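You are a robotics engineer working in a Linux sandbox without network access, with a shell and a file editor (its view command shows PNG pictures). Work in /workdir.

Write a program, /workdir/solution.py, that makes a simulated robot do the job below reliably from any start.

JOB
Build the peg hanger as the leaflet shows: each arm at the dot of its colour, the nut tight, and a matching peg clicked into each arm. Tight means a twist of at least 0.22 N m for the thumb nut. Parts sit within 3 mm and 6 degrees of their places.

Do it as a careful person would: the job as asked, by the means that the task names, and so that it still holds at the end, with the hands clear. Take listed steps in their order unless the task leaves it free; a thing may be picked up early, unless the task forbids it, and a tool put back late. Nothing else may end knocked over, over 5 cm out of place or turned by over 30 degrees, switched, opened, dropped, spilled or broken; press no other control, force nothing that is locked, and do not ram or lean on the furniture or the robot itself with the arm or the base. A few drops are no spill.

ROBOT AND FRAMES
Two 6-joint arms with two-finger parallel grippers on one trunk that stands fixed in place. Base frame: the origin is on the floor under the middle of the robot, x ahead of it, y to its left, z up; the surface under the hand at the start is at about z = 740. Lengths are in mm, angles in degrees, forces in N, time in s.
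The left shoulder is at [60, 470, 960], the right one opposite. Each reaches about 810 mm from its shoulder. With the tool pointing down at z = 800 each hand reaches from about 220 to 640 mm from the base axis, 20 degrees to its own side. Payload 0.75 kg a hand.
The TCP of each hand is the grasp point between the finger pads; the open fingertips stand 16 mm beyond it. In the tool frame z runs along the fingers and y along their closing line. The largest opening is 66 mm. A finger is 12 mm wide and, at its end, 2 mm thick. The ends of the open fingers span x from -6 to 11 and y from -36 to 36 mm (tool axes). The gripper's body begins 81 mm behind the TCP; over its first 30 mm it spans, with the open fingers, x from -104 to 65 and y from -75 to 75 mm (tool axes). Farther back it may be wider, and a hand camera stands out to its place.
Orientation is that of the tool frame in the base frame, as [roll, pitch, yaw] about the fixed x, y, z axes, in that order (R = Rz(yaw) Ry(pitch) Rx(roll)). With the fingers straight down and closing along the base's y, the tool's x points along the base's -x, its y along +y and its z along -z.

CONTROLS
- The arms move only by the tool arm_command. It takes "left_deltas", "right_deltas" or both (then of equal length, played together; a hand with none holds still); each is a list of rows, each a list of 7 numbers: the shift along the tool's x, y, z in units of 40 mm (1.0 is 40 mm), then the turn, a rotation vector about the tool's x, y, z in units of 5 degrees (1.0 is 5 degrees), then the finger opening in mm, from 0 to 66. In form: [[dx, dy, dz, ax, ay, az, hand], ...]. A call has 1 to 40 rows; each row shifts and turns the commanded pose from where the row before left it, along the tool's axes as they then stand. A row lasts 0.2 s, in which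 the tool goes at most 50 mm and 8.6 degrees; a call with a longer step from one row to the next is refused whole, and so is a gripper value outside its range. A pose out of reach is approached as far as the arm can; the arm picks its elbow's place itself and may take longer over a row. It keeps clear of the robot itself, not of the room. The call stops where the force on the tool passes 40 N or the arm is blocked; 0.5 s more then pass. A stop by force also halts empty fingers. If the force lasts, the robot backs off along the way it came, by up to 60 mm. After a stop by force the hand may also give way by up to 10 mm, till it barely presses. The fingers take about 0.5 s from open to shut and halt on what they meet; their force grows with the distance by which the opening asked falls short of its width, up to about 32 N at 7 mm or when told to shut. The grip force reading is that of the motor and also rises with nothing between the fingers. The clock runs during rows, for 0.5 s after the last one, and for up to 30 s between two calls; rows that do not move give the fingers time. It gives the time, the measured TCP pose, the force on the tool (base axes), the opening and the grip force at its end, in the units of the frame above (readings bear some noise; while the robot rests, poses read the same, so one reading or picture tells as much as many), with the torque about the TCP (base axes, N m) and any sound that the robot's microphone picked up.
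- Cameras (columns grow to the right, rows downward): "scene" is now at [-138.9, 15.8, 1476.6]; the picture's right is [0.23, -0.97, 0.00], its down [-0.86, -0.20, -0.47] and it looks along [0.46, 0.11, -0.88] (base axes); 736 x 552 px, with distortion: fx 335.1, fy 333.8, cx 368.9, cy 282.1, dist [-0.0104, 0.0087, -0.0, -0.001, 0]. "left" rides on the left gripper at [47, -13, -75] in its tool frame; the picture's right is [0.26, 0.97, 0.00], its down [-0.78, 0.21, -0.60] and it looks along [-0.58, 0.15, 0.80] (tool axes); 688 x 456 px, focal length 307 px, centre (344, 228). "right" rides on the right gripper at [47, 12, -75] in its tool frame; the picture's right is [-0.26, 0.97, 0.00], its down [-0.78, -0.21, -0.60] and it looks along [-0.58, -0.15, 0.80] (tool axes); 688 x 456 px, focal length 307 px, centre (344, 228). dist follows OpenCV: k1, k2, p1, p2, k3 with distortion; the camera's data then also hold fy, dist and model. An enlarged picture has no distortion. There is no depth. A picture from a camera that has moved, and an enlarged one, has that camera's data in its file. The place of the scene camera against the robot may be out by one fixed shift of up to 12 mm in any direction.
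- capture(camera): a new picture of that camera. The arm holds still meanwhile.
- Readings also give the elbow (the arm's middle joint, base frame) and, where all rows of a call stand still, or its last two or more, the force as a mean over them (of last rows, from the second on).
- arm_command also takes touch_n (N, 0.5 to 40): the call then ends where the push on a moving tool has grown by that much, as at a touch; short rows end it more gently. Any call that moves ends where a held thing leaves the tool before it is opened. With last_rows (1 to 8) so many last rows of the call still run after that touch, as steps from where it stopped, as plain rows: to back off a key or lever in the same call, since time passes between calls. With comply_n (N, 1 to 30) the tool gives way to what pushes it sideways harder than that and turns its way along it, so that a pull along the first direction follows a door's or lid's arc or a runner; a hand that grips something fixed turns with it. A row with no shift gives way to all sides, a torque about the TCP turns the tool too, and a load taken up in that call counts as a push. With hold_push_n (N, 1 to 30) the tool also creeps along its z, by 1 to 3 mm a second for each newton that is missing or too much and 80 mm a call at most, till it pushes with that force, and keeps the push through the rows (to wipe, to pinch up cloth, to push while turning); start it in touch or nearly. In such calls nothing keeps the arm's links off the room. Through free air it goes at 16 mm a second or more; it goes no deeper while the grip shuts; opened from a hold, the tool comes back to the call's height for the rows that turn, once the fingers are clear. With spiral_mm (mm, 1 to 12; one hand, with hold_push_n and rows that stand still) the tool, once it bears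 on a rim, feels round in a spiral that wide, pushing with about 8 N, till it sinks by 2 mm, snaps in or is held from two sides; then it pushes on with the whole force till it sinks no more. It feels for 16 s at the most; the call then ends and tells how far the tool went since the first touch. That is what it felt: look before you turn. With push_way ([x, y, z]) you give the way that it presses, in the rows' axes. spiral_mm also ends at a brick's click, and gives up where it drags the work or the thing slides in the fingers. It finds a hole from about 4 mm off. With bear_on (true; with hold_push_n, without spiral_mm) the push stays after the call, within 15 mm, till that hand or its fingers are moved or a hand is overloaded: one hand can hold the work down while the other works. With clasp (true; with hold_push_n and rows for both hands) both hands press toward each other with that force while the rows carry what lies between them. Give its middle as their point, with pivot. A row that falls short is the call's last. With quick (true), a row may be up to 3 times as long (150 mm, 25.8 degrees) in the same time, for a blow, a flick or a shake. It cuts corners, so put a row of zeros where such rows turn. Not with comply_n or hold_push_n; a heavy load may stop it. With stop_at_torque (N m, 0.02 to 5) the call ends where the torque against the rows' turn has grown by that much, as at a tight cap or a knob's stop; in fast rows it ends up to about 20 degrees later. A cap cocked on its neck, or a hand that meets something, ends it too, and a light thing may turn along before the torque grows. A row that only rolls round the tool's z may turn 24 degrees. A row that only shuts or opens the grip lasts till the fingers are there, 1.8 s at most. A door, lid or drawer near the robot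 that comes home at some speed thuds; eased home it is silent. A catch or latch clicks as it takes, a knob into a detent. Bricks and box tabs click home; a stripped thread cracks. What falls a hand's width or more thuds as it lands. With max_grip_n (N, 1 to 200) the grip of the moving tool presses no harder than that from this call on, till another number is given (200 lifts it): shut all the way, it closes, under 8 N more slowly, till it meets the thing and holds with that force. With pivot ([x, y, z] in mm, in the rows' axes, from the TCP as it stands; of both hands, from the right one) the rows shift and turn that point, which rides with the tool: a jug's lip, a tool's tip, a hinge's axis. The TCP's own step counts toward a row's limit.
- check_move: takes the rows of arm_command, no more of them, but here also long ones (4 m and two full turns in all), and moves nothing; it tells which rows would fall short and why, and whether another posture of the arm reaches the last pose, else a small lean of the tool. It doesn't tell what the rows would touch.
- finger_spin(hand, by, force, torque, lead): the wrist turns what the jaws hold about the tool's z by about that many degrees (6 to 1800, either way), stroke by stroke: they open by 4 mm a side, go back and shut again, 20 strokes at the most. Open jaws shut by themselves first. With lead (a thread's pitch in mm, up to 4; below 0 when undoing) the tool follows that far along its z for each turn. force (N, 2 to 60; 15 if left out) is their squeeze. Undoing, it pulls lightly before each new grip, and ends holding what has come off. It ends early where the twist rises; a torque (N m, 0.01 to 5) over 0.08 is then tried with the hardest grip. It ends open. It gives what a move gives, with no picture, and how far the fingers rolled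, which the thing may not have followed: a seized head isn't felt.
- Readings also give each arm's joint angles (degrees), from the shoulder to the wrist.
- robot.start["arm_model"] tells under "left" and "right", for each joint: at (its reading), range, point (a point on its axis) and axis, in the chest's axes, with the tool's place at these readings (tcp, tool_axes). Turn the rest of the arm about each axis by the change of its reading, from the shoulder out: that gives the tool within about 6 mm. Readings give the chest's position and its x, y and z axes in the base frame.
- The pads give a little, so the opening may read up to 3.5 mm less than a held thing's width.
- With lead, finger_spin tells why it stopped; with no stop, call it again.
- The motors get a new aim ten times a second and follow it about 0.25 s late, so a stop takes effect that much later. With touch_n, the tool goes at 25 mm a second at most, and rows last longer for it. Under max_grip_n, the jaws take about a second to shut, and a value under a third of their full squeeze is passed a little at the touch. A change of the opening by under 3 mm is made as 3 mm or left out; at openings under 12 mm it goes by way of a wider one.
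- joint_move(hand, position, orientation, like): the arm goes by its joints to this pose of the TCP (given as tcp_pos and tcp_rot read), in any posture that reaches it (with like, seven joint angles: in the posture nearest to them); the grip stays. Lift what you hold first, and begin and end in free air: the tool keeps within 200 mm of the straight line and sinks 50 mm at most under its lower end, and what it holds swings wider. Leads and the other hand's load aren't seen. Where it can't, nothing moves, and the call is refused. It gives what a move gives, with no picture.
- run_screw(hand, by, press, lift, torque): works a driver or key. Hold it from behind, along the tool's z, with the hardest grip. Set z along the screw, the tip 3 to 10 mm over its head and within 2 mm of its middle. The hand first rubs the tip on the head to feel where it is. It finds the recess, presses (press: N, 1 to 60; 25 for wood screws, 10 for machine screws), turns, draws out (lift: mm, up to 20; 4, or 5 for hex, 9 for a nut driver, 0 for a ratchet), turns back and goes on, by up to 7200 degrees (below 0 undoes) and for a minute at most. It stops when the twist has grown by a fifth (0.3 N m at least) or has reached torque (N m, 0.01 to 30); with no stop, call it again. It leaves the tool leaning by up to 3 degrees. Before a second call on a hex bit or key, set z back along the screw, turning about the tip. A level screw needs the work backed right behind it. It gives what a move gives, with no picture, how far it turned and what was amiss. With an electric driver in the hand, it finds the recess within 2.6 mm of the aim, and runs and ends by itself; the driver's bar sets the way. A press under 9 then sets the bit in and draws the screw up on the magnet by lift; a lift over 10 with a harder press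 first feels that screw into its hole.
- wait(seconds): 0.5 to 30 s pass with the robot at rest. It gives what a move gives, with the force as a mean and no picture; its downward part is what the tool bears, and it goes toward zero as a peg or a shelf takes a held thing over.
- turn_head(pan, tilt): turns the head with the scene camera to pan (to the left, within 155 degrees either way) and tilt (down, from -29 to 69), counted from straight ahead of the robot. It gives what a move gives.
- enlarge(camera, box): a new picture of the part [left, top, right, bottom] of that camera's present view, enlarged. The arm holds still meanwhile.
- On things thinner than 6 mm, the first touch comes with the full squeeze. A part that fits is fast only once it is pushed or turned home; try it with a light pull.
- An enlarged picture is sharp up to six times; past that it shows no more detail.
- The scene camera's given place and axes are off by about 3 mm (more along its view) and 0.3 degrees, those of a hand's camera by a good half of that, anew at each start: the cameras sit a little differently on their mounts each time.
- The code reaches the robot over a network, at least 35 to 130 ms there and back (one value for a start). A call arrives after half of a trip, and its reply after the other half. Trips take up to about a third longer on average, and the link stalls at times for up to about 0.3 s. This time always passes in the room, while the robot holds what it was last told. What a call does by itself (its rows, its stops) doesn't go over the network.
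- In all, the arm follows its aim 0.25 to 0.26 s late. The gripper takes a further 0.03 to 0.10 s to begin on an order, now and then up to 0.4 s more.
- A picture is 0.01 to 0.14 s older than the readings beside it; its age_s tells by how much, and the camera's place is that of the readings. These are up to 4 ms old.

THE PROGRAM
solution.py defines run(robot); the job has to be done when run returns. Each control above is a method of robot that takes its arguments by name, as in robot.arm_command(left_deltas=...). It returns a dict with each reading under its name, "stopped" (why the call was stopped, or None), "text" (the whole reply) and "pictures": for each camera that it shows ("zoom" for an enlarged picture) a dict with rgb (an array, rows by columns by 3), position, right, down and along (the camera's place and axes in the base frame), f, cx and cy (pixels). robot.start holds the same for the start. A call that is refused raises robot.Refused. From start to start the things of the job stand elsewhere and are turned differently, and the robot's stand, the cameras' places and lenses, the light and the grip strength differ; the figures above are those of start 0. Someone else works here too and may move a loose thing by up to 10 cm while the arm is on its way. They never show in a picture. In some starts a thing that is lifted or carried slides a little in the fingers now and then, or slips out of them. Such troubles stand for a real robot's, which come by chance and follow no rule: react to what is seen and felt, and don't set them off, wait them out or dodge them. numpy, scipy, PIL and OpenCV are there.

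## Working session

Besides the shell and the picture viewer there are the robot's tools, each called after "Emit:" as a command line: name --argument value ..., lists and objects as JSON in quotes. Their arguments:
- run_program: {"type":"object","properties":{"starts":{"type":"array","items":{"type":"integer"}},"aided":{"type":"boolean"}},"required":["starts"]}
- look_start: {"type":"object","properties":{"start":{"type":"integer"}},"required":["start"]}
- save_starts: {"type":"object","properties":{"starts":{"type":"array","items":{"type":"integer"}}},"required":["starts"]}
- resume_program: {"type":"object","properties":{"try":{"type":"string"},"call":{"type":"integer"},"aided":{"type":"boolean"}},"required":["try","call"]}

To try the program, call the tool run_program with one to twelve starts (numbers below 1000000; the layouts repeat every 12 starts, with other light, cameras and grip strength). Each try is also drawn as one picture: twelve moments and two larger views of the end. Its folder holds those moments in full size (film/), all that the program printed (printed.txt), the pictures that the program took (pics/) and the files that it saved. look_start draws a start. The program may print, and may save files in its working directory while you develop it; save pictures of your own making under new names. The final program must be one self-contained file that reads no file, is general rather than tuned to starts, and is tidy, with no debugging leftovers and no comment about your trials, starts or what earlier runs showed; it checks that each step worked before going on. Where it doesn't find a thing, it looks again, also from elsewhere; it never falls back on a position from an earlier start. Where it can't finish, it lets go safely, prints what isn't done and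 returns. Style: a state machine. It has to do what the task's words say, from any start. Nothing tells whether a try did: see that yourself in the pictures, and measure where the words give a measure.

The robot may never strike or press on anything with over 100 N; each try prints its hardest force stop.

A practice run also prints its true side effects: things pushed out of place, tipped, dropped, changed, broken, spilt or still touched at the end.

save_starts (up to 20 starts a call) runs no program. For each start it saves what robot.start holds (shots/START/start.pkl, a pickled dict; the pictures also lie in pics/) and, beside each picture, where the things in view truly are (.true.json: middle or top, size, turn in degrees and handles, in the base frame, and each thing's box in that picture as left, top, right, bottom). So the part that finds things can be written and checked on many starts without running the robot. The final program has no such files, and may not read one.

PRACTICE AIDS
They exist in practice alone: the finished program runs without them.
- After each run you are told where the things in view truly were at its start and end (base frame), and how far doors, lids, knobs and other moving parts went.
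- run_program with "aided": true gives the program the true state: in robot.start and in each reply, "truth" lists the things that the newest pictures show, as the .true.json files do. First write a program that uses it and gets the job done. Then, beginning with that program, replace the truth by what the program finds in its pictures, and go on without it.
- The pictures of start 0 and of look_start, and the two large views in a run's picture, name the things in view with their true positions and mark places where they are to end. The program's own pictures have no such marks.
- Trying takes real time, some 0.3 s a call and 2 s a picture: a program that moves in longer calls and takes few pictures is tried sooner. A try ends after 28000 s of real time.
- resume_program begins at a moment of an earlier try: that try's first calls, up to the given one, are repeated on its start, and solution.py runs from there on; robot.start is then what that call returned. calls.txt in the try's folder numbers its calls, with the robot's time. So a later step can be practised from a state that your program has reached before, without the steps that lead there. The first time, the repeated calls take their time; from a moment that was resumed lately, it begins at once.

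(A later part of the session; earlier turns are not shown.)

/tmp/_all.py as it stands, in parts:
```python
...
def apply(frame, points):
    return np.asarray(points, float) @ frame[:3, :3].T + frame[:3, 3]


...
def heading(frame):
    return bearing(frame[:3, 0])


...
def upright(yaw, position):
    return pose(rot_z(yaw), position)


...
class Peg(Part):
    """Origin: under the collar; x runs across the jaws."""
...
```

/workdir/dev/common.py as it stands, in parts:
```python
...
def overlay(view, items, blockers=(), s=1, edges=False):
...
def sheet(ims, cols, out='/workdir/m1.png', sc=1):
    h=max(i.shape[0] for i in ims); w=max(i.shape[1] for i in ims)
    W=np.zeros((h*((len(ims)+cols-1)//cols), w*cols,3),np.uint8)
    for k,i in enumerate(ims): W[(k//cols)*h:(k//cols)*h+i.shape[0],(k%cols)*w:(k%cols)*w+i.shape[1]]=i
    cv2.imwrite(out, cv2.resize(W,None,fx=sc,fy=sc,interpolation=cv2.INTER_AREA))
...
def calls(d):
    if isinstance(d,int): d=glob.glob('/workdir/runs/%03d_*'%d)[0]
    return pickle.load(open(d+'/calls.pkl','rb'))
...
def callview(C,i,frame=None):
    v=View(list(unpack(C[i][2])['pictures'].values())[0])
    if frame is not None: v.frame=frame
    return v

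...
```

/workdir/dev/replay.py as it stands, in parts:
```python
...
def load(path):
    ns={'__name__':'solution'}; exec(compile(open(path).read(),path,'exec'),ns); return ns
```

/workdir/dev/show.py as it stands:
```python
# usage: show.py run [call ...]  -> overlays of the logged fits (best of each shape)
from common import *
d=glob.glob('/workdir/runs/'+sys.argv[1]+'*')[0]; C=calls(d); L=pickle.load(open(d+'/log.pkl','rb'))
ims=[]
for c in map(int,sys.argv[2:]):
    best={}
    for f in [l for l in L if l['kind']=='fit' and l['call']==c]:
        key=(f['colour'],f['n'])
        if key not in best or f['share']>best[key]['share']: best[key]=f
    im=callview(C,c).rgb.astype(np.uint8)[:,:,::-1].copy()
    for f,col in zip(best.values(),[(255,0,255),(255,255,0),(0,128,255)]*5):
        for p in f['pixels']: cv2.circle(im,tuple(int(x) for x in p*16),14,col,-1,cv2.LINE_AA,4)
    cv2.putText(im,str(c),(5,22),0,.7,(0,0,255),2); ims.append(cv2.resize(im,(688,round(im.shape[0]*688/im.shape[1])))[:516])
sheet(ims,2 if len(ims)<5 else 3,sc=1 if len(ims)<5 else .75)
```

```bash
cd /workdir; cat > dev/lg.sh <<'EOF'
#!/bin/sh
# usage: lg.sh RUN first last [extra grep -v pattern]
awk -v a=$2 -v b=$3 '{ if (match($0,/^\[[0-9]+/)) n=substr($0,2,RLENGTH-1)+0; if (n>=a && n<=b) print }' /workdir/runs/$1*/printed.txt | grep -v -E "${4:-zzzz}" | sed -E 's/ +/ /g; s/ dq .*Fz/ Fz/; s/ bias .*//; s/\[ /[/g' | cut -c1-170
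EOF
grep -E "Setback|== take|feel|inspected" runs/020_start0/printed.txt | sed -E 's/ +/ /g' | cut -c1-130 | head -42; sh dev/lg.sh 020_start0 268 340 "nudge |follow|fit . hub"
```

```text
[31 47s] == take green arm 0 L(3,12 az-71 t44 b51) L(3,12 az0 t44 b52)
[57 80s] inspected True green arm gap -0.1 off 0.08 turn [1.1 0.27 1.64]
[57 80s] == take red arm -90 L(38,7 az4 t49 b88) L(38,7 az-89 t49 b43)
[76 109s] feel [ -1.23 0.13 -11.84 -0.61 0.67 -0.52] it sank and bears again, or is held from two sides; the comm []
[85 117s] inspected True red arm gap -0.07 off 0.81 turn [0.53 0.22 0.57]
[85 117s] == take red arm 90 L(53,7 az-162 t19 b55) L(53,7 az-90 t19 b53)
[115 149s] inspected True red arm gap 0.02 off 0.76 turn [-1.4 0.26 0.13]
[115 149s] == take green arm 179 L(53,7 az-29 t9 b110) L(53,7 az0 t9 b49)
[142 176s] inspected True green arm gap -0.13 off 0.73 turn [-0.01 0.07 1. ]
[142 176s] == take yellow arm -45 L(53,7 az94 t39 b42) L(53,7 az-44 t40 b41)
[161 206s] feel [ 1.01 0.03 -11.47 -0.13 -0.26 0.07] it sank and bears again, or is held from two sides; the comm []
[170 214s] inspected True yellow arm gap -0.14 off 0.89 turn [1.04 0.17 0.42]
[170 214s] == take blue arm 45 L(53,7 az-128 t0 b88) L(53,7 az80 t0 b77) R(3,12 az80 t49 b99) R(3,12 az45 t49 b41)
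[184 240s] == take blue arm 45 R(3,12 az80 t49 b99) R(3,12 az45 t49 b41)
[209 267s] inspected True blue arm gap 0.03 off 0.58 turn [-0.94 0.28 -0.05]
[209 267s] == take blue arm -135 L(53,7 az-8 t9 b60) L(53,7 az-100 t9 b95) R(53,7 az80 t29 b55) R(53,7 az45 t29 b60)
[223 291s] == take blue arm -135 R(53,7 az80 t29 b55) R(53,7 az45 t29 b60)
[248 316s] inspected True blue arm gap -0.09 off 0.75 turn [ 0.07 0.17 -0.01]
[248 316s] == take yellow arm 135 L(66,7 az0 t30 b99) L(66,7 az-44 t29 b88)
[274 345s] inspected True yellow arm gap 0.0 off 0.26 turn [-0.17 0.1 0.14]
[274 345s] == take dark disc 0 R(0,3 az-160 t0 b110) R(0,3 az55 t0 b74) L(0,5 az-65 t24 b68) L(0,5 az-44 t24 b51)
[285 365s] == take dark disc 0 L(0,5 az-65 t24 b68) L(0,5 az-44 t24 b51)
[310 391s] inspected True dark disc gap -0.04 off 0.76 turn [ 0.07 -0.15 1.67]
[310 391s] == take green peg 2 R(0,44 az7 t38 b58) R(0,44 az59 t38 b73) L(0,22 az-120 t69 b63) L(0,22 az-58 t69 b55)
Setback: the right hand missed the green peg
[320 406s] == take green peg 2 R(0,51 az98 t45 b33) R(0,51 az59 t45 b81) L(0,22 az-120 t54 b57) L(0,22 az-20 t54 b49)
Setback: the right hand missed the green peg
[333 422s] == take red peg -90 R(0,22 az7 t29 b68) R(0,22 az0 t29 b48)
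[352 460s] feel [ 7.5 3.11 -6.05 0.85 -2.01 -0.45] []
[368 489s] feel [ 2.37 -0.17 -3.94 0.17 -1.02 -0.23] []
[385 506s] inspected True red peg gap 2.09 off 2.36 turn [ 7.65 -3.25 179.2 ]
Setback: the red peg is not home
[387 506s] == take green peg 2 R(0,44 az7 t29 b49) R(0,44 az59 t29 b63) L(0,22 az-120 t69 b63) L(0,22 az-58 t69 b55)
Setback: the right hand missed the green peg
[400 524s] == take green peg 2 R(0,44 az1 t46 b64) R(0,44 az59 t45 b82) L(0,22 az-120 t61 b60) L(0,22 az-58 t61 b52)
Setback: the right hand missed the green peg
[411 540s] == take green peg 2 R(0,44 az4 t33 b53) R(0,44 az59 t29 b63) L(0,22 az-120 t69 b63) L(0,22 az-58 t69 b55)
Setback: the right hand missed the green peg
[422 555s] == take red peg -85 R(0,22 az10 t40 b62) R(0,22 az4 t38 b57)
Setback: the red peg is not where it was
[427 566s] == take red peg -85 R(0,22 az8 t48 b68) R(0,22 az4 t45 b64)
Setback: the red peg is not where it was
[268 340s] nudge! [0.57 -0.57 3.34 -0.22 -0.24 0.05] Fz 3.1
[269 341s] nudge! [0.45 -0.45 2.57 -0.16 -0.17 0.05] Fz 3.6
[269 341s] == let_go
[270 342s] fingers 22.0 21.9 [-0.17 -0.02 -0.3 -0.01 -0. -0.01]
[271 345s] == check
[274 345s] fit s+l+r yellow 128 0.83 355 [-0.11 0.22 0.01 -0.17 0.1 0.14]
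[274 345s] inspected True yellow arm gap 0.0 off 0.26 turn [-0.17 0.1 0.14]
[274 345s] == choose
[274 345s] == take dark disc 0 R(0,3 az-160 t0 b110) R(0,3 az55 t0 b74) L(0,5 az-65 t24 b68) L(0,5 az-44 t24 b51)
[276 350s] fit r dark 192 0.85 134 [-0.03 0.22 0.88 -0.58 0.13 0.3 ]
[280 355s] fingers 0 57.9 [-0.16 -0.13 -0.39 0.01 -0.09 0.11]
[280 355s] == set_down
[283 360s] nudge! [0.45 0.39 2.34 0.15 -0.17 0.01] Fz 5.2
[284 361s] fingers 66.0 66.0 [-0.28 0.2 -2.44 -0.1 0.08 0.01]
[285 365s] == take dark disc 0 L(0,5 az-65 t24 b68) L(0,5 az-44 t24 b51)
[287 369s] fit l dark 192 0.88 135 [-0.59 -0.41 -0.03 -0.03 0.03 -0.26]
[291 374s] fingers 0 57.9 [0.96 0.35 -0.24 0.08 -0.17 0.28]
[291 374s] == insert
[294 377s] fit s+r dark 192 0.99 162 [0.6 0.32 0.08 0.36 0.09 0.14]
[294 377s] located tip [-0.75 1.76 43.96] turn [0.66 0.23 0.02]
[298 380s] fit s+r dark 192 0.92 172 [-0.08 0.12 -0.5 -0.03 0.1 -0.01]
[298 380s] located tip [-0.15 0.12 32.2 ] turn [-0.11 -0.07 0.11]
[300 382s] nudge! [0.65 -0.33 1. -0.02 -0. 0.13] Fz 4.0
[302 382s] fit s+r dark 192 0.81 159 [-0.13 -0.25 0.22 -0.02 -0.03 0.1 ]
[302 382s] located tip [0.48 -0.53 24.21] turn [-0.04 -0.03 0.21]
[302 382s] == lower
[303 384s] nudge! [0.61 -0.49 1.08 0.05 0.01 0.16] Fz 4.0
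[304 385s] nudge! [0.67 -0.5 1.23 0.04 0.05 0.15] Fz 4.1
[305 385s] nudge! [0.61 -0.61 1.52 0.02 0.05 0.17] Fz 6.4
[305 385s] == let_go
[306 387s] fingers 66.0 66.0 [-0.18 0.21 -0.02 0.09 -0.04 0.1 ]
[307 391s] == check
[310 391s] fit s+l+r dark 192 0.56 227 [0.57 -0.52 -0.07 0.01 -0.16 0.75]
[310 391s] fit s+l+r dark 192 0.58 230 [0.12 -0.13 0.46 -0.04 -0.16 1.4 ]
[310 391s] fit s+l+r dark 192 0.17 78 [0.31 -0.83 -2.07 -3.53 1.17 -2.18]
[310 391s] fit s+l+r dark 192 0.09 43 [-1.82 -0.92 0.93 3.24 1.92 5.28]
[310 391s] inspected True dark disc gap -0.04 off 0.76 turn [0.07 -0.15 1.67]
[310 391s] == choose
[310 391s] == take green peg 2 R(0,44 az7 t38 b58) R(0,44 az59 t38 b73) L(0,22 az-120 t69 b63) L(0,22 az-58 t69 b55)
[312 396s] fit r green 132 0.77 83 [0.46 3.35 5.11 -3.91 0.35 4.14]
[316 401s] fingers 0 0.0 [0.36 0.1 -0.07 0.04 -0.19 0.1 ]
Setback: the right hand missed the green peg
[316 401s] == recover
[317 402s] fingers 12.0 12.0 [-0.07 0.03 -0.29 0.04 0. 0.03]
[318 406s] == survey
[320 406s] == choose
[320 406s] == take green peg 2 R(0,51 az98 t45 b33) R(0,51 az59 t45 b81) L(0,22 az-120 t54 b57) L(0,22 az-20 t54 b49)
[322 410s] fit r green 132 0.9 65 [-7.37 1.08 6.47 -0.1 -2.13 2.15]
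[329 417s] fingers 0 0.0 [0.82 -0.18 -0.58 -0.01 -0.07 -0.24]
Setback: the right hand missed the green peg
[329 417s] == recover
[330 418s] fingers 12.0 12.0 [0.1 -0.28 -0.44 -0.09 -0.04 0.06]
[331 422s] == survey
[333 422s] == choose
[333 422s] == take red peg -90 R(0,22 az7 t29 b68) R(0,22 az0 t29 b48)
[335 426s] fit r red 132 0.94 109 [0.73 5.3 7.8 -3.82 0.24 2.04]
[339 431s] fingers 0 13.8 [-0.32 0.19 -0.51 0.19 0.17 0.03]
[339 431s] == insert
```

```bash
cd /workdir; sh dev/lg.sh 020_start0 340 400 "nudge |follow"; python3 dev/show.py 020_start0 312 322 335 389
```

```text
[341 434s] fit s red 128 0.93 100 [0.26 1.14 -0.01 0. -0.01 -0.85]
[342 434s] fit l red 128 0.98 98 [0.75 0.33 -0.08 0.01 0.04 -0.06]
[342 434s] fit s+l red 132 0.13 8 [-0.2 1.12 0.89 1.06 0.2 -0.08]
[342 434s] fit s+l red 132 0.41 28 [0.19 -1.54 -1.35 -2.16 -0.17 -0.96]
[342 434s] fit s+l red 132 0.69 52 [-0.33 0.58 -0.15 4.72 0.8 -0.99]
[342 434s] fit s+l red 132 0.68 51 [-0.31 -1.69 0. -1.19 0.65 -0.91]
[342 434s] located tip [1.22 3.35 15.74] turn [1.77 -7.76 -179.77]
[345 437s] fit s red 128 0.96 75 [-0. 0.1 -0. 0.01 0. 0.08]
[346 437s] fit l red 128 0.95 96 [0.73 0.2 -0.06 0.01 0.06 -0.12]
[346 437s] fit s+l red 132 0.71 54 [-0.19 -0.52 0.56 -0.27 0.27 -0.97]
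[346 437s] located tip [-0.05 0.04 14.91] turn [-0.38 -0.58 179. ]
[350 441s] nudge! [0.65 0.95 3.89 0.76 -0.44 0.38] Fz -0.3
[351 442s] nudge! [0.94 1.03 5.76 1.36 -0.85 0.44] Fz -0.3
[352 460s] feel [7.5 3.11 -6.05 0.85 -2.01 -0.45] []
[353 460s] fit s red 128 0.97 70 [0.45 -1.67 0. -0.03 0.07 10. ]
[354 460s] fit l red 128 0.83 63 [-0.75 0.32 -0.59 0.02 0.05 -0.17]
[354 460s] fit s+l red 132 0.87 44 [-0.09 -4.13 3.16 -8.86 -0.48 -2.08]
[354 460s] located tip [-3.19 0.06 5.21] turn [2.56 -17.44 166.9 ]
[357 463s] fit s red 128 0.95 73 [0.53 -0.45 0.01 0.02 -0.03 -3.66]
[358 463s] fit l red 128 0.82 77 [0.38 0.13 0.45 -0. 0.07 -0.23]
[358 463s] fit s+l red 132 0.88 46 [-0.06 1.85 -0.89 3.22 0.22 -1.99]
[358 463s] located tip [-1.6 -0.19 4.74] turn [2.04 -11.1 169.31]
[361 467s] fit s red 128 0.94 103 [-0.25 1.2 -0.02 -0.01 0.03 4.37]
[362 467s] fit l red 128 0.34 52 [-1.56 -2.33 1.71 -0.09 0.3 -1.08]
[362 467s] fit s+l red 132 0.63 54 [0.71 0.45 -0.81 -0.17 -0.2 -0.19]
[362 467s] located tip [-3.36 -8.92 13.95] turn [0.16 -0.38 176. ]
[366 471s] nudge! [0.68 1.18 3.76 0.12 -0.09 0.21] Fz -0.1
[367 472s] nudge! [1.54 0.95 5.17 0.21 -0.15 -0.05] Fz 0.1
[368 489s] feel [2.37 -0.17 -3.94 0.17 -1.02 -0.23] []
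[369 489s] fit s red 128 0.93 122 [-0.91 0.46 -0.01 0.02 -0.03 -3.94]
[370 489s] fit l red 128 0.89 77 [-0.22 0.74 -1.09 0. 0.01 0.08]
[370 489s] fit s+l red 132 0.73 52 [1.1 7.43 2.49 12.23 1.15 0.26]
[370 489s] located tip [0.06 0.44 5.74] turn [2.05 -16.84 -175.28]
[370 489s] == click
[371 491s] exert 4 0 None [1.23 0.48 -3.19 0.87 -0.29 -0.53] dq [-0.09 0.2 0.56 -1.14 -1.08 2.06] [6.7 12.2 13.4] [0.17 -0.04 -0.06] 
[372 492s] exert 9 0 None [-1.6 1.47 -0.82 1.68 0.34 -1.07] dq [-0.05 -0.28 0.75 0.02 -0.93 2.05] [2.3 3.7 19.1] [0.3 -0.33 0.28] 
[373 493s] exert 14 0 None [-6.7 0.77 -3.58 2.15 1.72 -1.85] dq [-0.03 -0.47 1.06 1.86 -0.52 1.7 ] [4.4 6.9 22.2] [-0.06 -0.18 0. ] 
[374 495s] exert 19 0 stopped in row 2 (right hand): the held thing left the tool; the commanded pose is now the measured one [-26.32 -20.07 -60.9 -1.44 7.52 -4.3 ] dq [-
[375 496s] exert 24 0 None [-21.17 -22.19 -27.36 0.32 6.73 -6.69] dq [-0.64 0.43 2.03 7.62 2.67 0.12] [-16.2 -11.7 23.3] [1.44 0.3 0.71] 
[376 497s] exert 29 0 stopped in row 2 (right hand): the force on the tool passed its limit at 62 N (the readings are from after the stop); the commanded pose is now the 
[377 498s] exert 34 0 stopped in row 2 (right hand): the force on the tool passed its limit at 50 N (the readings are from after the stop); the commanded pose is now the 
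[378 499s] exert 0 0 None [7.12 -7.09 1.45 -0.94 -0.59 0.36] dq [-0.77 -0.02 -0.1 -0.78 0.12 -0.88] [0.2 0.4 -2.1] [-0.05 0.04 -0.13] 
[378 499s] == let_go
[379 500s] fingers 25.5 22.2 [1.99 -8.31 -0.3 -1.17 0.3 -0.87]
[382 506s] == check
[383 506s] fit s red 128 0.86 119 [-1.96 -0.75 0. 0.01 -0.01 -1.23]
[384 506s] fit l red 128 0.75 82 [0.04 -0.38 -2.42 0.02 -0.03 0.14]
[385 506s] fit r red 128 0.74 93 [-1.15 0.84 -0.48 0.04 -0.09 0.16]
[385 506s] fit s+l+r red 132 0.62 85 [1.53 0.56 2.05 -1.72 -5.03 7.71]
[385 506s] fit s+l+r red 132 0.0 0 [0. 0. 0. 0. 0. 0.]
[385 506s] fit s+l+r red 132 0.59 81 [1.09 0.31 -1.25 -2.77 -4.68 7.86]
[385 506s] fit s+l+r red 132 0.39 63 [0.56 0.51 -0.05 -2.47 -4.66 8.25]
[385 506s] inspected True red peg gap 2.09 off 2.36 turn [7.65 -3.25 179.2 ]
Setback: the red peg is not home
[385 506s] == recover
[385 506s] == survey
[387 506s] == choose
[387 506s] == take green peg 2 R(0,44 az7 t29 b49) R(0,44 az59 t29 b63) L(0,22 az-120 t69 b63) L(0,22 az-58 t69 b55)
[389 512s] fit r green 132 0.58 65 [1.02 2.56 3.04 -0.65 -0.91 -7.78]
[396 519s] fingers 0 0.0 [0.82 0.52 2.05 0.01 0.02 0.1 ]
Setback: the right hand missed the green peg
[396 519s] == recover
[397 520s] fingers 12.0 12.0 [0.32 -0.56 0.1 -0.05 0. 0.05]
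[398 524s] == survey
[400 524s] == choose
[400 524s] == take green peg 2 R(0,44 az1 t46 b64) R(0,44 az59 t45 b82) L(0,22 az-120 t61 b60) L(0,22 az-58 t61 b52)
```

View /workdir/m1.png

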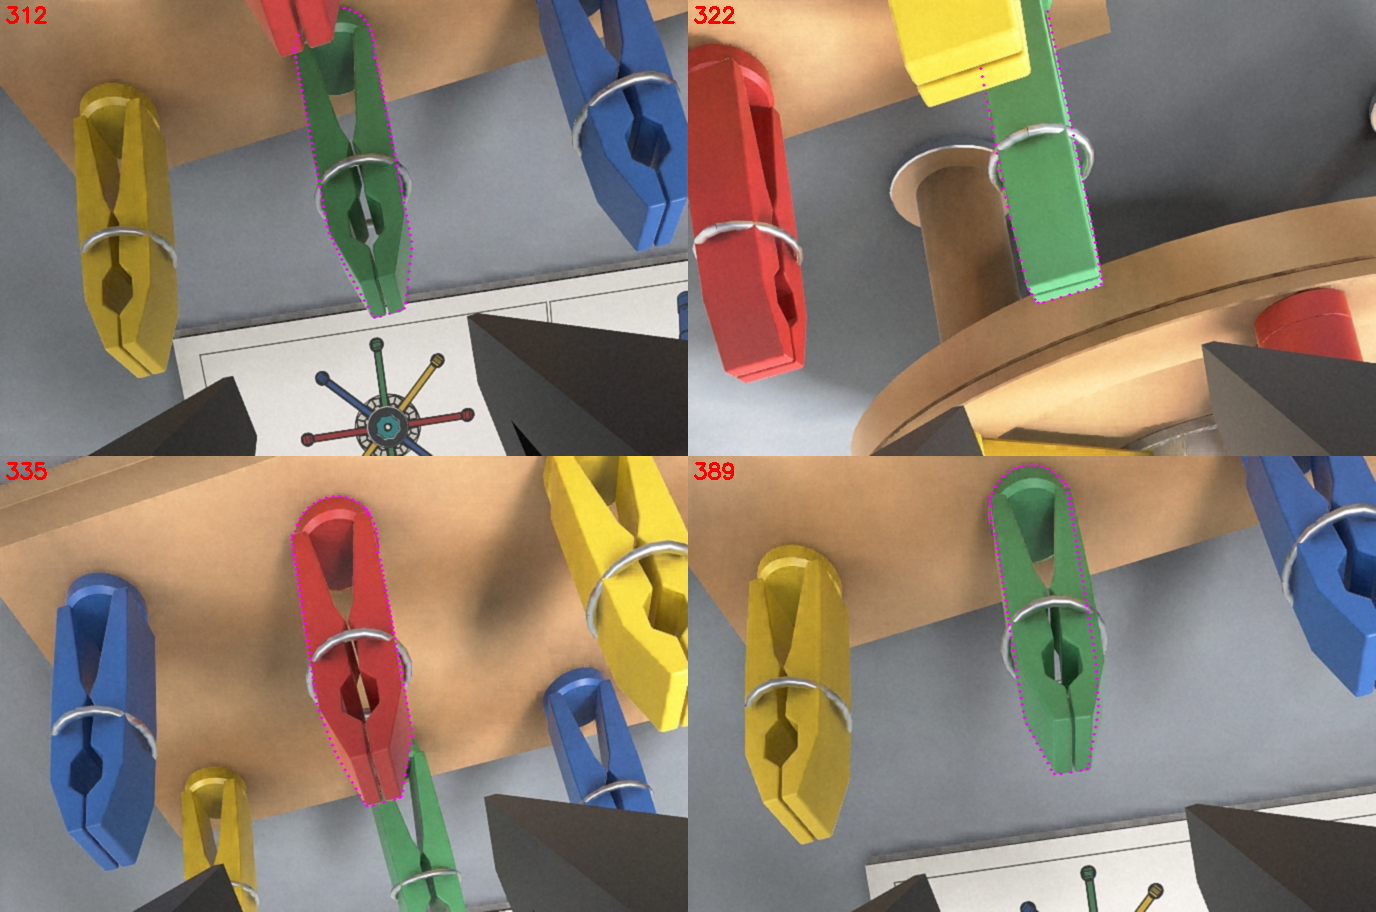

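```bash
cd /workdir; cat > dev/cal_peg2.py <<'EOF'
from common import *
d=glob.glob('/workdir/runs/020_start0')[0]; C=calls(d); L=pickle.load(open(d+'/log.pkl','rb'))
F=[l for l in L if l['kind']=='fit' and l['n']==132 and l['call'] in (312,322,335,389)]
for f in F: print(f['call'],'prior',apply(f['prior'],(0,0,25)),'fit',apply(f['frame'],(0,0,25)),'cam',f['cam'][:3,3],heading(f['prior']))
T=dict(red=[(579,-193),(622,-90)],yellow=[(641,-233),(573,-145)],green=[(635,-186),(566,-98)],blue=[(628,-138),(586,-241)])
ims=[]
for f in F:
    v=callview(C,f['call'],f['cam'])
    items=[(Peg('red').shape,upright(-82,(x,y,760))) for c in T for x,y in T[c]]
    ims.append(overlay(v,items))
sheet(ims,2)
EOF
cd dev; python3 cal_peg2.py
```

```text
312 prior [ 640.93 -181.21  785.  ] fit [ 635.85 -181.36  790.06] cam [ 533.72 -189.47  890.27] 98.0
322 prior [572.41 -95.45 785.  ] fit [ 572.48 -103.83  791.45] cam [ 575.79 -209.91  883.01] 98.0
335 prior [ 586.64 -188.79  785.  ] fit [ 579.63 -188.97  792.75] cam [ 491.77 -194.19  901.89] 98.0
389 prior [ 640.78 -181.93  785.  ] fit [ 637.85 -181.69  788.04] cam [ 545.29 -186.98  909.13] 98.0
```

View /workdir/m1.png

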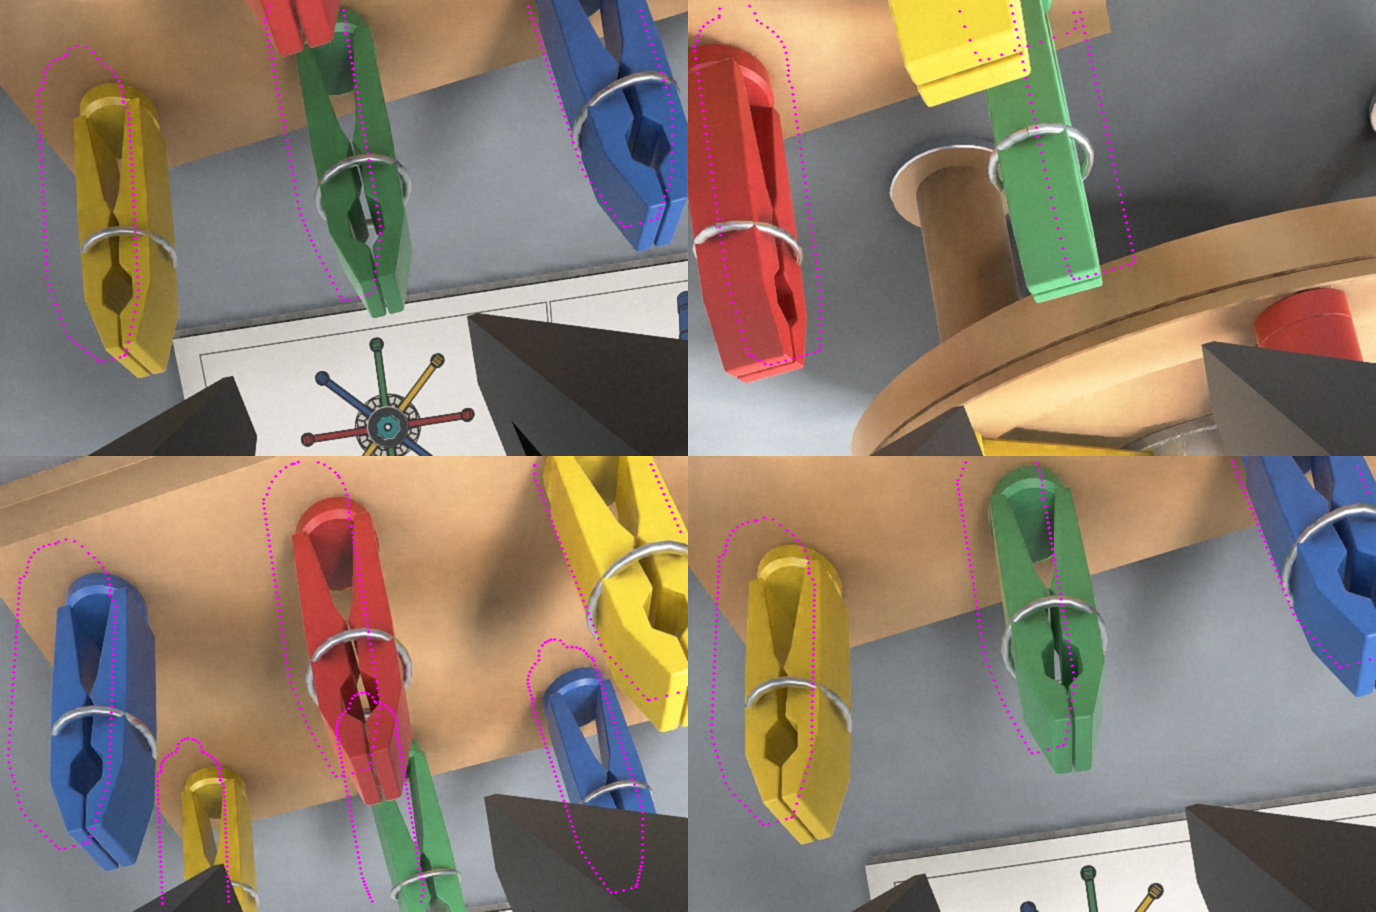

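```bash
cd /workdir; ls; wc -l src/*.py; ls dev; cat src/70_job.py
```

```text
__pycache__
dev
m1.png
m2.png
m3.png
m_scene.png
pics
runs
shots
solution.py
src
src_v1
start0
  124 src/00_head.py
  344 src/10_vision.py
   63 src/15_gripper.py
  142 src/20_parts.py
   33 src/25_room.py
   81 src/30_links.py
  131 src/35_finding.py
  261 src/40_hand.py
   79 src/45_eyes.py
  222 src/50_planning.py
  131 src/60_world.py
  343 src/70_job.py
 1954 total
_res.py
a1.py
a2.py
a3.py
a4.py
a5.py
ba0.py
base0.py
cal_arm.py
cal_arm2.py
cal_arm3.py
cal_hub.py
cal_hub2.py
cal_nut.py
cal_peg.py
cal_peg2.py
col0.py
common.py
crop.py
e1.py
e2.py
e3.py
e4.py
e5.py
e6.py
e7.py
ed.py
fr0.py
fr1.py
fr2.py
fr3.py
fr4.py
fr5.py
fr6.py
g1.py
kin1.py
kin1b.py
kin2.py
kin3.py
kin4.py
lg.sh
mk.sh
mkres.py
mont.py
rec.py
replay.py
rp.py
show.py
sx0.pkl
t1.py
t2.py
trace.py
v12.py
v13.py
v14.py
v15.py
v16.py
v17.py
v18.py
v19.py
v20.py
v21.py
v22.py
x0.py
x1.py
x2.py
x3.py
x4.py


# ---------------------------------------------------------------- the state machine

class Job:
    """Each state is a method that does one step, checks it and returns the next state.

    find_fixtures -> calibrate -> survey -> choose (-> search) -> take (-> set_down | hand_over) -> insert
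    -> lower | screw -> tighten | click -> let_go -> check -> choose ... -> review -> finish.
    Any setback leads to recover, and from there to survey.
    """

    PATIENCE = 8

    def __init__(self, robot):
        self.robot = robot
        self.hands = {side: Hand(robot, side) for side in ("left", "right")}
        self.eyes = Eyes(robot, self.hands)
        self.world = self.seat = self.part = self.attitude = self.rest = None
        self.holds, self.leave, self.failed = [], [], []
        self.setbacks, self.searched = 0, False

    def run(self, state):
        while state:
            try:
                state = state()
            except (Setback, self.robot.Refused) as setback:
                print("Setback:", setback)
                self.setbacks += 1
                self.failed += [hold.key for hold in self.holds[:2]]
                state = self.recover if self.setbacks < self.PATIENCE and self.world else self.finish

    # ------------------------------------------------------------ looking round

    def find_fixtures(self):
        for hand in self.hands.values():
            hand.anchor(hand.parking)
        for pan, tilt in ((0, 48), (0, 44), (6, 52), (-6, 52)):
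            self.robot.turn_head(pan=pan, tilt=tilt)
            whole = self.eyes.capture("scene")
            view = self.eyes.zoom("scene", find_stand(whole)[None], 50)
            found = find_hub(view)
            if found:
                hub, colours = found
                fit = fit_shape([(view, [])], hub_shape(colours), hub, (15, 15, 15, 3, 3, 5))
                hub = self.eyes.calibrate(view, fit, fit.frame)
                self.world = World(self.eyes, self.hands, hub, colours, find_leaflet(whole, hub, [(stand_shape(), hub)]))
                return self.calibrate
        return self.finish

    def calibrate(self):
        """Look at the hub with each hand's camera from several postures, to learn where the hands truly are."""
        hub, room = self.world.hub, self.world.room()
        for hand in self.hands.values():
            for index, angles in enumerate([*self.viewpoints(hand), hand.parking]):
                hand.travel(room, angles, rest=2)
                view = self.eyes.zoom(hand.side, hub.frame[None, :3, 3], 72 if index == 0 else 43)
                start = slide_search(view, hub.shape, hub.frame, 50 if index == 0 else 22)[0]
                fit = fit_shape([(view, [])], hub.shape, start, (15, 15, 15, 4, 4, 4))
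                if fit.good(0.75):
                    hub.frame = self.world.stand.frame = self.eyes.calibrate(view, fit, hub.frame)
        return self.survey

    def viewpoints(self, hand):
        """Postures from which a hand's camera sees the hub, with the wrist turned in different ways."""
        middle = self.world.hub.frame[:3, 3]
        sight = self.eyes.seat(hand.side)[:3, 3], unit([-0.33, -0.08 * hand.links.sign, 0.94])
        for swing, least_tilt, spin, distance in ((0, 28, 0, 300), (28, 42, 0, 180), (15, 40, 60, 190),
                                                  (-15, 40, -60, 190), (-28, 42, 0, 170)):
            for tilt in range(least_tilt, least_tilt + 25, 3):
                axes = tool_axes(bearing(middle - hand.links.shoulder) + swing, tilt) @ rot_z(spin)
                place = middle - axes @ (sight[0] + distance * sight[1])
                angles = hand.links.solve(pose(axes, np.maximum(place, (0, -1000, HUB_TOP + 65))))
                if hand.links.room(angles) > 2:
                    yield angles
                    break

    def survey(self):
        self.world.survey(1)
        self.world.survey(-1)
        return self.choose

    def search(self):
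        """Look over the table again, from elsewhere, with the hands' cameras."""
        self.searched = True
        for hand in self.hands.values():
            for swing, reach in ((-10, 300), (22, 520), (42, 520), (55, 260)):
                azimuth = swing * hand.links.sign
                place = hand.links.shoulder + rot_z(azimuth) @ (reach, 0, 45)
                hand.travel(self.world.room(), hand.solve(pose(tool_axes(azimuth, 10), place)), rest=2)
                self.world.discover(self.eyes.capture(hand.side))
            hand.travel(self.world.room(), hand.parking)
        return self.survey

    def choose(self):
        """Pick a seat of the leaflet's present step, a part for it and the way to bring it there."""
        world = self.world
        empty = [seat for seat in world.seats if not seat.done]
        if not empty:
            return self.review
        for self.seat in [seat for seat in empty if seat.step == empty[0].step]:
            plans = [(*Planner(self.hands, world.room(part), part, self.failed).plan(*self.seat.goals()), part)
                     for part in world.loose if self.seat.takes(part)]
            _, holds, self.part = min(plans, key=lambda plan: plan[0], default=(0, None, None))
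            if holds:
                self.holds = holds
                return self.take
        print(f"No {self.seat.name} is in sight and within reach.")
        return self.finish if self.searched else self.search

    # ------------------------------------------------------------ taking and regripping

    def standoff(self, hold):
        """A pose near a hold from which the hand's camera sees the part."""
        room, hand = self.world.room(), hold.hand
        for back, up in ((28, 22), (14, 32), (0, 45), (24, 45), (10, 60), (0, 80)):
            tool = backed(hold.tool, back, up)
            clearance = room.clearance(apply(tool, hand.gripper.cloud(hand.opening)), 2)
            if clearance > -3 and hand.links.room(hand.links.solve(tool)) > -2:
                break
        return tool

    def take(self):
        hold, part = self.holds[0], self.part
        hand = hold.hand
        hand.opening = min(hold.opening + 8, WIDEST)
        standoff = self.standoff(hold)
        hand.travel(self.world.room(), hand.solve(raised(standoff, 15)), arrive=standoff)
        self.world.look_closely(hand, part)
        tool = hold.tool_at(part.frame)
        above = raised(tool, max(24, part.corners[:, 2].max() - tool[2, 3] + 20))
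        hand.opening = hold.opening
        hand.follow(hand.line(hand.frame, above) + hand.line(above, raised(tool, 10), 8))
        hand.nudge(raised(tool, 4), PINCH)
        hand.steer(tool, PINCH, 1.0, 0.8)
        self.grasp(hand, hold.grip)
        return self.onward(self.way_out(hand))

    def grasp(self, hand, grip):
        """Shut the fingers on the part, which they centre and square between them."""
        part = self.part
        hand.set_fingers(0)
        if not -4.5 < hand.width - grip.width < 2:
            raise Setback(f"the {hand.side} hand missed the {part.name}")
        for other in self.hands.values():
            other.load = None
        hold = inverse(hand.frame) @ part.frame
        axes = turn_onto(hold[:3, :3] @ grip.frame[:3, 1], (0, 1, 0)) @ hold[:3, :3]
        hand.load, hand.hold = part, pose(axes, apply(hold, grip.point) * (1, 0, 1) - axes @ grip.point)
        part.frame = hand.frame @ hand.hold

    def way_out(self, hand):
        """Tool poses that lift a load, drawing it out from under the stand's rim first if need be."""
        outward = (hand.load.corners - self.world.stand.frame[:3, 3]) * [1, 1, 0]
        nearest = outward[np.linalg.norm(outward, axis=1).argmin()]
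        under = hand.load.middle[2] < TABLE + 25 and norm(nearest) < STAND_RADIUS + 16
        shift = unit(nearest) * (STAND_RADIUS + 18 - norm(nearest)) * under
        steps = [(0, 5), (0, 12), (0, 26), (1, 26), (1, 45), (1, 80)][:6 if isinstance(hand.load, Peg) else 5]
        return hand.reachable([shifted(hand.frame, shift * share + height * UP) for share, height in steps])

    def onward(self, leave):
        """The state that brings the held part to the next hold, leaving by some tool poses."""
        self.leave = leave
        if self.holds[1].frame[2, 3] < HUB_TOP + STAND_FLOOR:
            return self.set_down
        return self.insert if len(self.holds) == 2 else self.hand_over

    def carry(self, hand, frame):
        """Bring the load to a pose, from above."""
        tool = frame @ inverse(hand.hold)
        hand.travel(self.world.room(), hand.solve(raised(tool, 20)), self.leave, tool)

    def release(self, hand, opening):
        hand.set_fingers(opening)
        hand.load = None

    def withdraw(self, hand):
        """Draw an empty hand clear and park it: back from a part in the air, else upward."""
        room = self.world.room()
        if hand.frame[2, 3] > HUB_TOP + 100:
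            frames = [backed(hand.frame, back) for back in (8, 20, 50)]
        else:
            frames = [raised(hand.frame, height) for height in (6, 15, 45, 70)]
            if room.clearance(apply(frames[2], hand.gripper.cloud(hand.opening)), 2) > 0:
                frames.pop()
        hand.travel(room, hand.parking, hand.reachable(frames))

    def lay(self, hold):
        hand, part = hold.hand, hold.hand.load
        self.carry(hand, raised(hold.frame, 22))
        tool = hold.frame @ inverse(hand.hold)
        hand.follow(hand.line(hand.frame, raised(tool, 5), 8))
        hand.nudge(raised(tool, -2), PINCH, touching=True)
        self.release(hand, hold.grip.opening)
        part.frame = part.laid(hold.frame[:3, :3], 0, part.middle, TABLE)

    def set_down(self):
        """Lay the part on the table, to take it again with another grip."""
        hand = self.holds[1].hand
        self.lay(self.holds[1])
        self.holds = self.holds[2:]
        if self.holds and self.holds[0].hand is hand:
            hand.follow(hand.line(hand.frame, raised(hand.frame, 45)))
        else:
            self.withdraw(hand)
        return self.take if self.holds else self.survey

    def hand_over(self):
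        """Pass the part to the other hand in the air."""
        give, get = self.holds[1:3]
        giver, taker, part, room = give.hand, get.hand, self.part, self.world.room()
        giver.travel(room, giver.solve(give.frame @ inverse(giver.hold)), self.leave, rest=2)
        taker.opening = get.opening
        tool = get.tool_at(part.frame)
        taker.travel(room, taker.solve(backed(tool, 60)), arrive=backed(tool, 35))
        self.world.look_closely(taker, part)
        giver.hold, tool = inverse(giver.frame) @ part.frame, get.tool_at(part.frame)
        taker.follow(taker.line(taker.frame, backed(tool, 18)) + taker.line(backed(tool, 18), backed(tool, 3), 6))
        taker.steer(tool, PINCH, 0.8, 0.8)
        self.grasp(taker, get.grip)
        self.release(giver, give.opening)
        self.withdraw(giver)
        self.holds = self.holds[2:]
        return self.onward([])

    # ------------------------------------------------------------ putting parts in

    def at_height(self, height):
        """The tool pose that holds the part in line with its seat, this high above its place."""
        hold = self.holds[1]
        frame = self.seat.frame @ pose(self.attitude, height * UP)
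        return frame @ inverse(hold.hand.hold)

    def insert(self):
        """Line the part up over its seat by sight and lower it in; where it lands on the rim, feel for the hole."""
        hold, seat, part, room = self.holds[1], self.seat, self.part, self.world.room()
        hand, goal = hold.hand, inverse(seat.frame) @ hold.frame
        self.attitude, self.rest = goal[:3, :3], goal[2, 3]
        self.carry(hand, seat.frame @ pose(self.attitude, (seat.entry + 16) * UP))
        for _ in range(4):
            self.world.locate(hand, seat)
            if room.hand_clearance(hand.gripper, self.at_height(self.rest), hand.width)[0] < -6:
                raise Setback(f"the {part.name} sits too askew in the {hand.side} hand")
            hand.follow(hand.line(hand.frame, self.at_height(seat.entry + 8), 6))
            hand.nudge(self.at_height(seat.entry + 5), hand.tip)
            self.world.locate(hand, seat)
            hand.steer(self.at_height(seat.entry + 2), hand.tip, 0.6, 1.0, 3)
            for depth in (5, 7):
                if not seat.bites(part):
                    hand.nudge(self.at_height(seat.entry - depth), hand.tip, touching=True)
            if not seat.bites(part):
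                hand.feel(2)
            if seat.bites(part):
                self.world.locate(hand, seat)
            if seat.bites(part) and seat.offset(part) < 2.5:
                return {Peg: self.click, Nut: self.screw}.get(seat.kind, self.lower)
            hand.follow(hand.line(hand.frame, raised(hand.frame, seat.entry + 14 - seat.gap(part)), 6))
        raise Setback(f"the {part.name} does not go in")

    def lower(self):
        hand = self.holds[1].hand
        for _ in range(5):
            gap = self.seat.gap(self.part)
            if gap > self.rest + 1.5:
                hand.nudge(self.at_height(max(gap - 10, self.rest - 2)), hand.tip, touching=True)
        return self.let_go

    def click(self):
        """Push a peg straight down, harder and harder, until it clicks."""
        hand = self.holds[1].hand
        for force in (4, 9, 14, 19, 24, 29, 34):
            hand.exert(hand.solve(self.at_height(self.seat.gap(self.part) - 1)), hand.tip, force)
            if hand.heard("click"):
                break
        hand.exert(hand.angles, hand.tip, 0)
        return self.let_go

    def screw(self):
        return None

    def let_go(self):
        hold = self.holds[1]
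        self.release(hold.hand, hold.opening)
        self.world.loose.remove(self.part)
        self.seat.part = self.part
        self.withdraw(hold.hand)
        return self.check

    def check(self):
        self.verify(self.seat)
        self.holds, self.failed, self.setbacks, self.searched = [], [], 0, False
        return self.choose

    def verify(self, seat):
        seen = self.world.inspect(seat)
        seat.done = seen and seat.holds(seat.part)
        if not seat.done:
            self.world.loose += [seat.part] * seen
            seat.part = None
            raise Setback(f"the {seat.name} is not home")

    def review(self):
        return self.finish

    # ------------------------------------------------------------ getting out of trouble

    def clear_hands(self):
        """Open the empty hands, put down what is still held, and park both."""
        for hand in sorted(self.hands.values(), key=lambda hand: hand.gripping):
            if hand.gripping:
                self.leave = self.way_out(hand)
                self.lay(Planner(self.hands, self.world.room(), hand.load).aside(hand))
            elif hand.opening == 0:
                if hand.load in self.world.loose:
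                    self.world.loose.remove(hand.load)
                self.release(hand, min(hand.width + 12, WIDEST))
            if np.abs(hand.angles - hand.parking).max() > 5:
                self.withdraw(hand)

    def recover(self):
        self.holds = []
        self.clear_hands()
        for seat in self.world.seats:
            if seat.part and not seat.done:
                self.verify(seat)
        return self.survey

    def finish(self):
        if self.world is None:
            print("Not done: the hub was not found, so nothing was built.")
            return None
        try:
            self.clear_hands()
        except (Setback, self.robot.Refused) as setback:
            print("Could not clear the hands:", setback)
        missing = [f"{seat.name} (step {seat.step})" for seat in self.world.seats if not seat.done]
        print("Not done: " + ", ".join(missing) if missing else "The peg hanger is built.")
        return None


def run(robot):
    job = Job(robot)
    job.run(job.find_fixtures)
```

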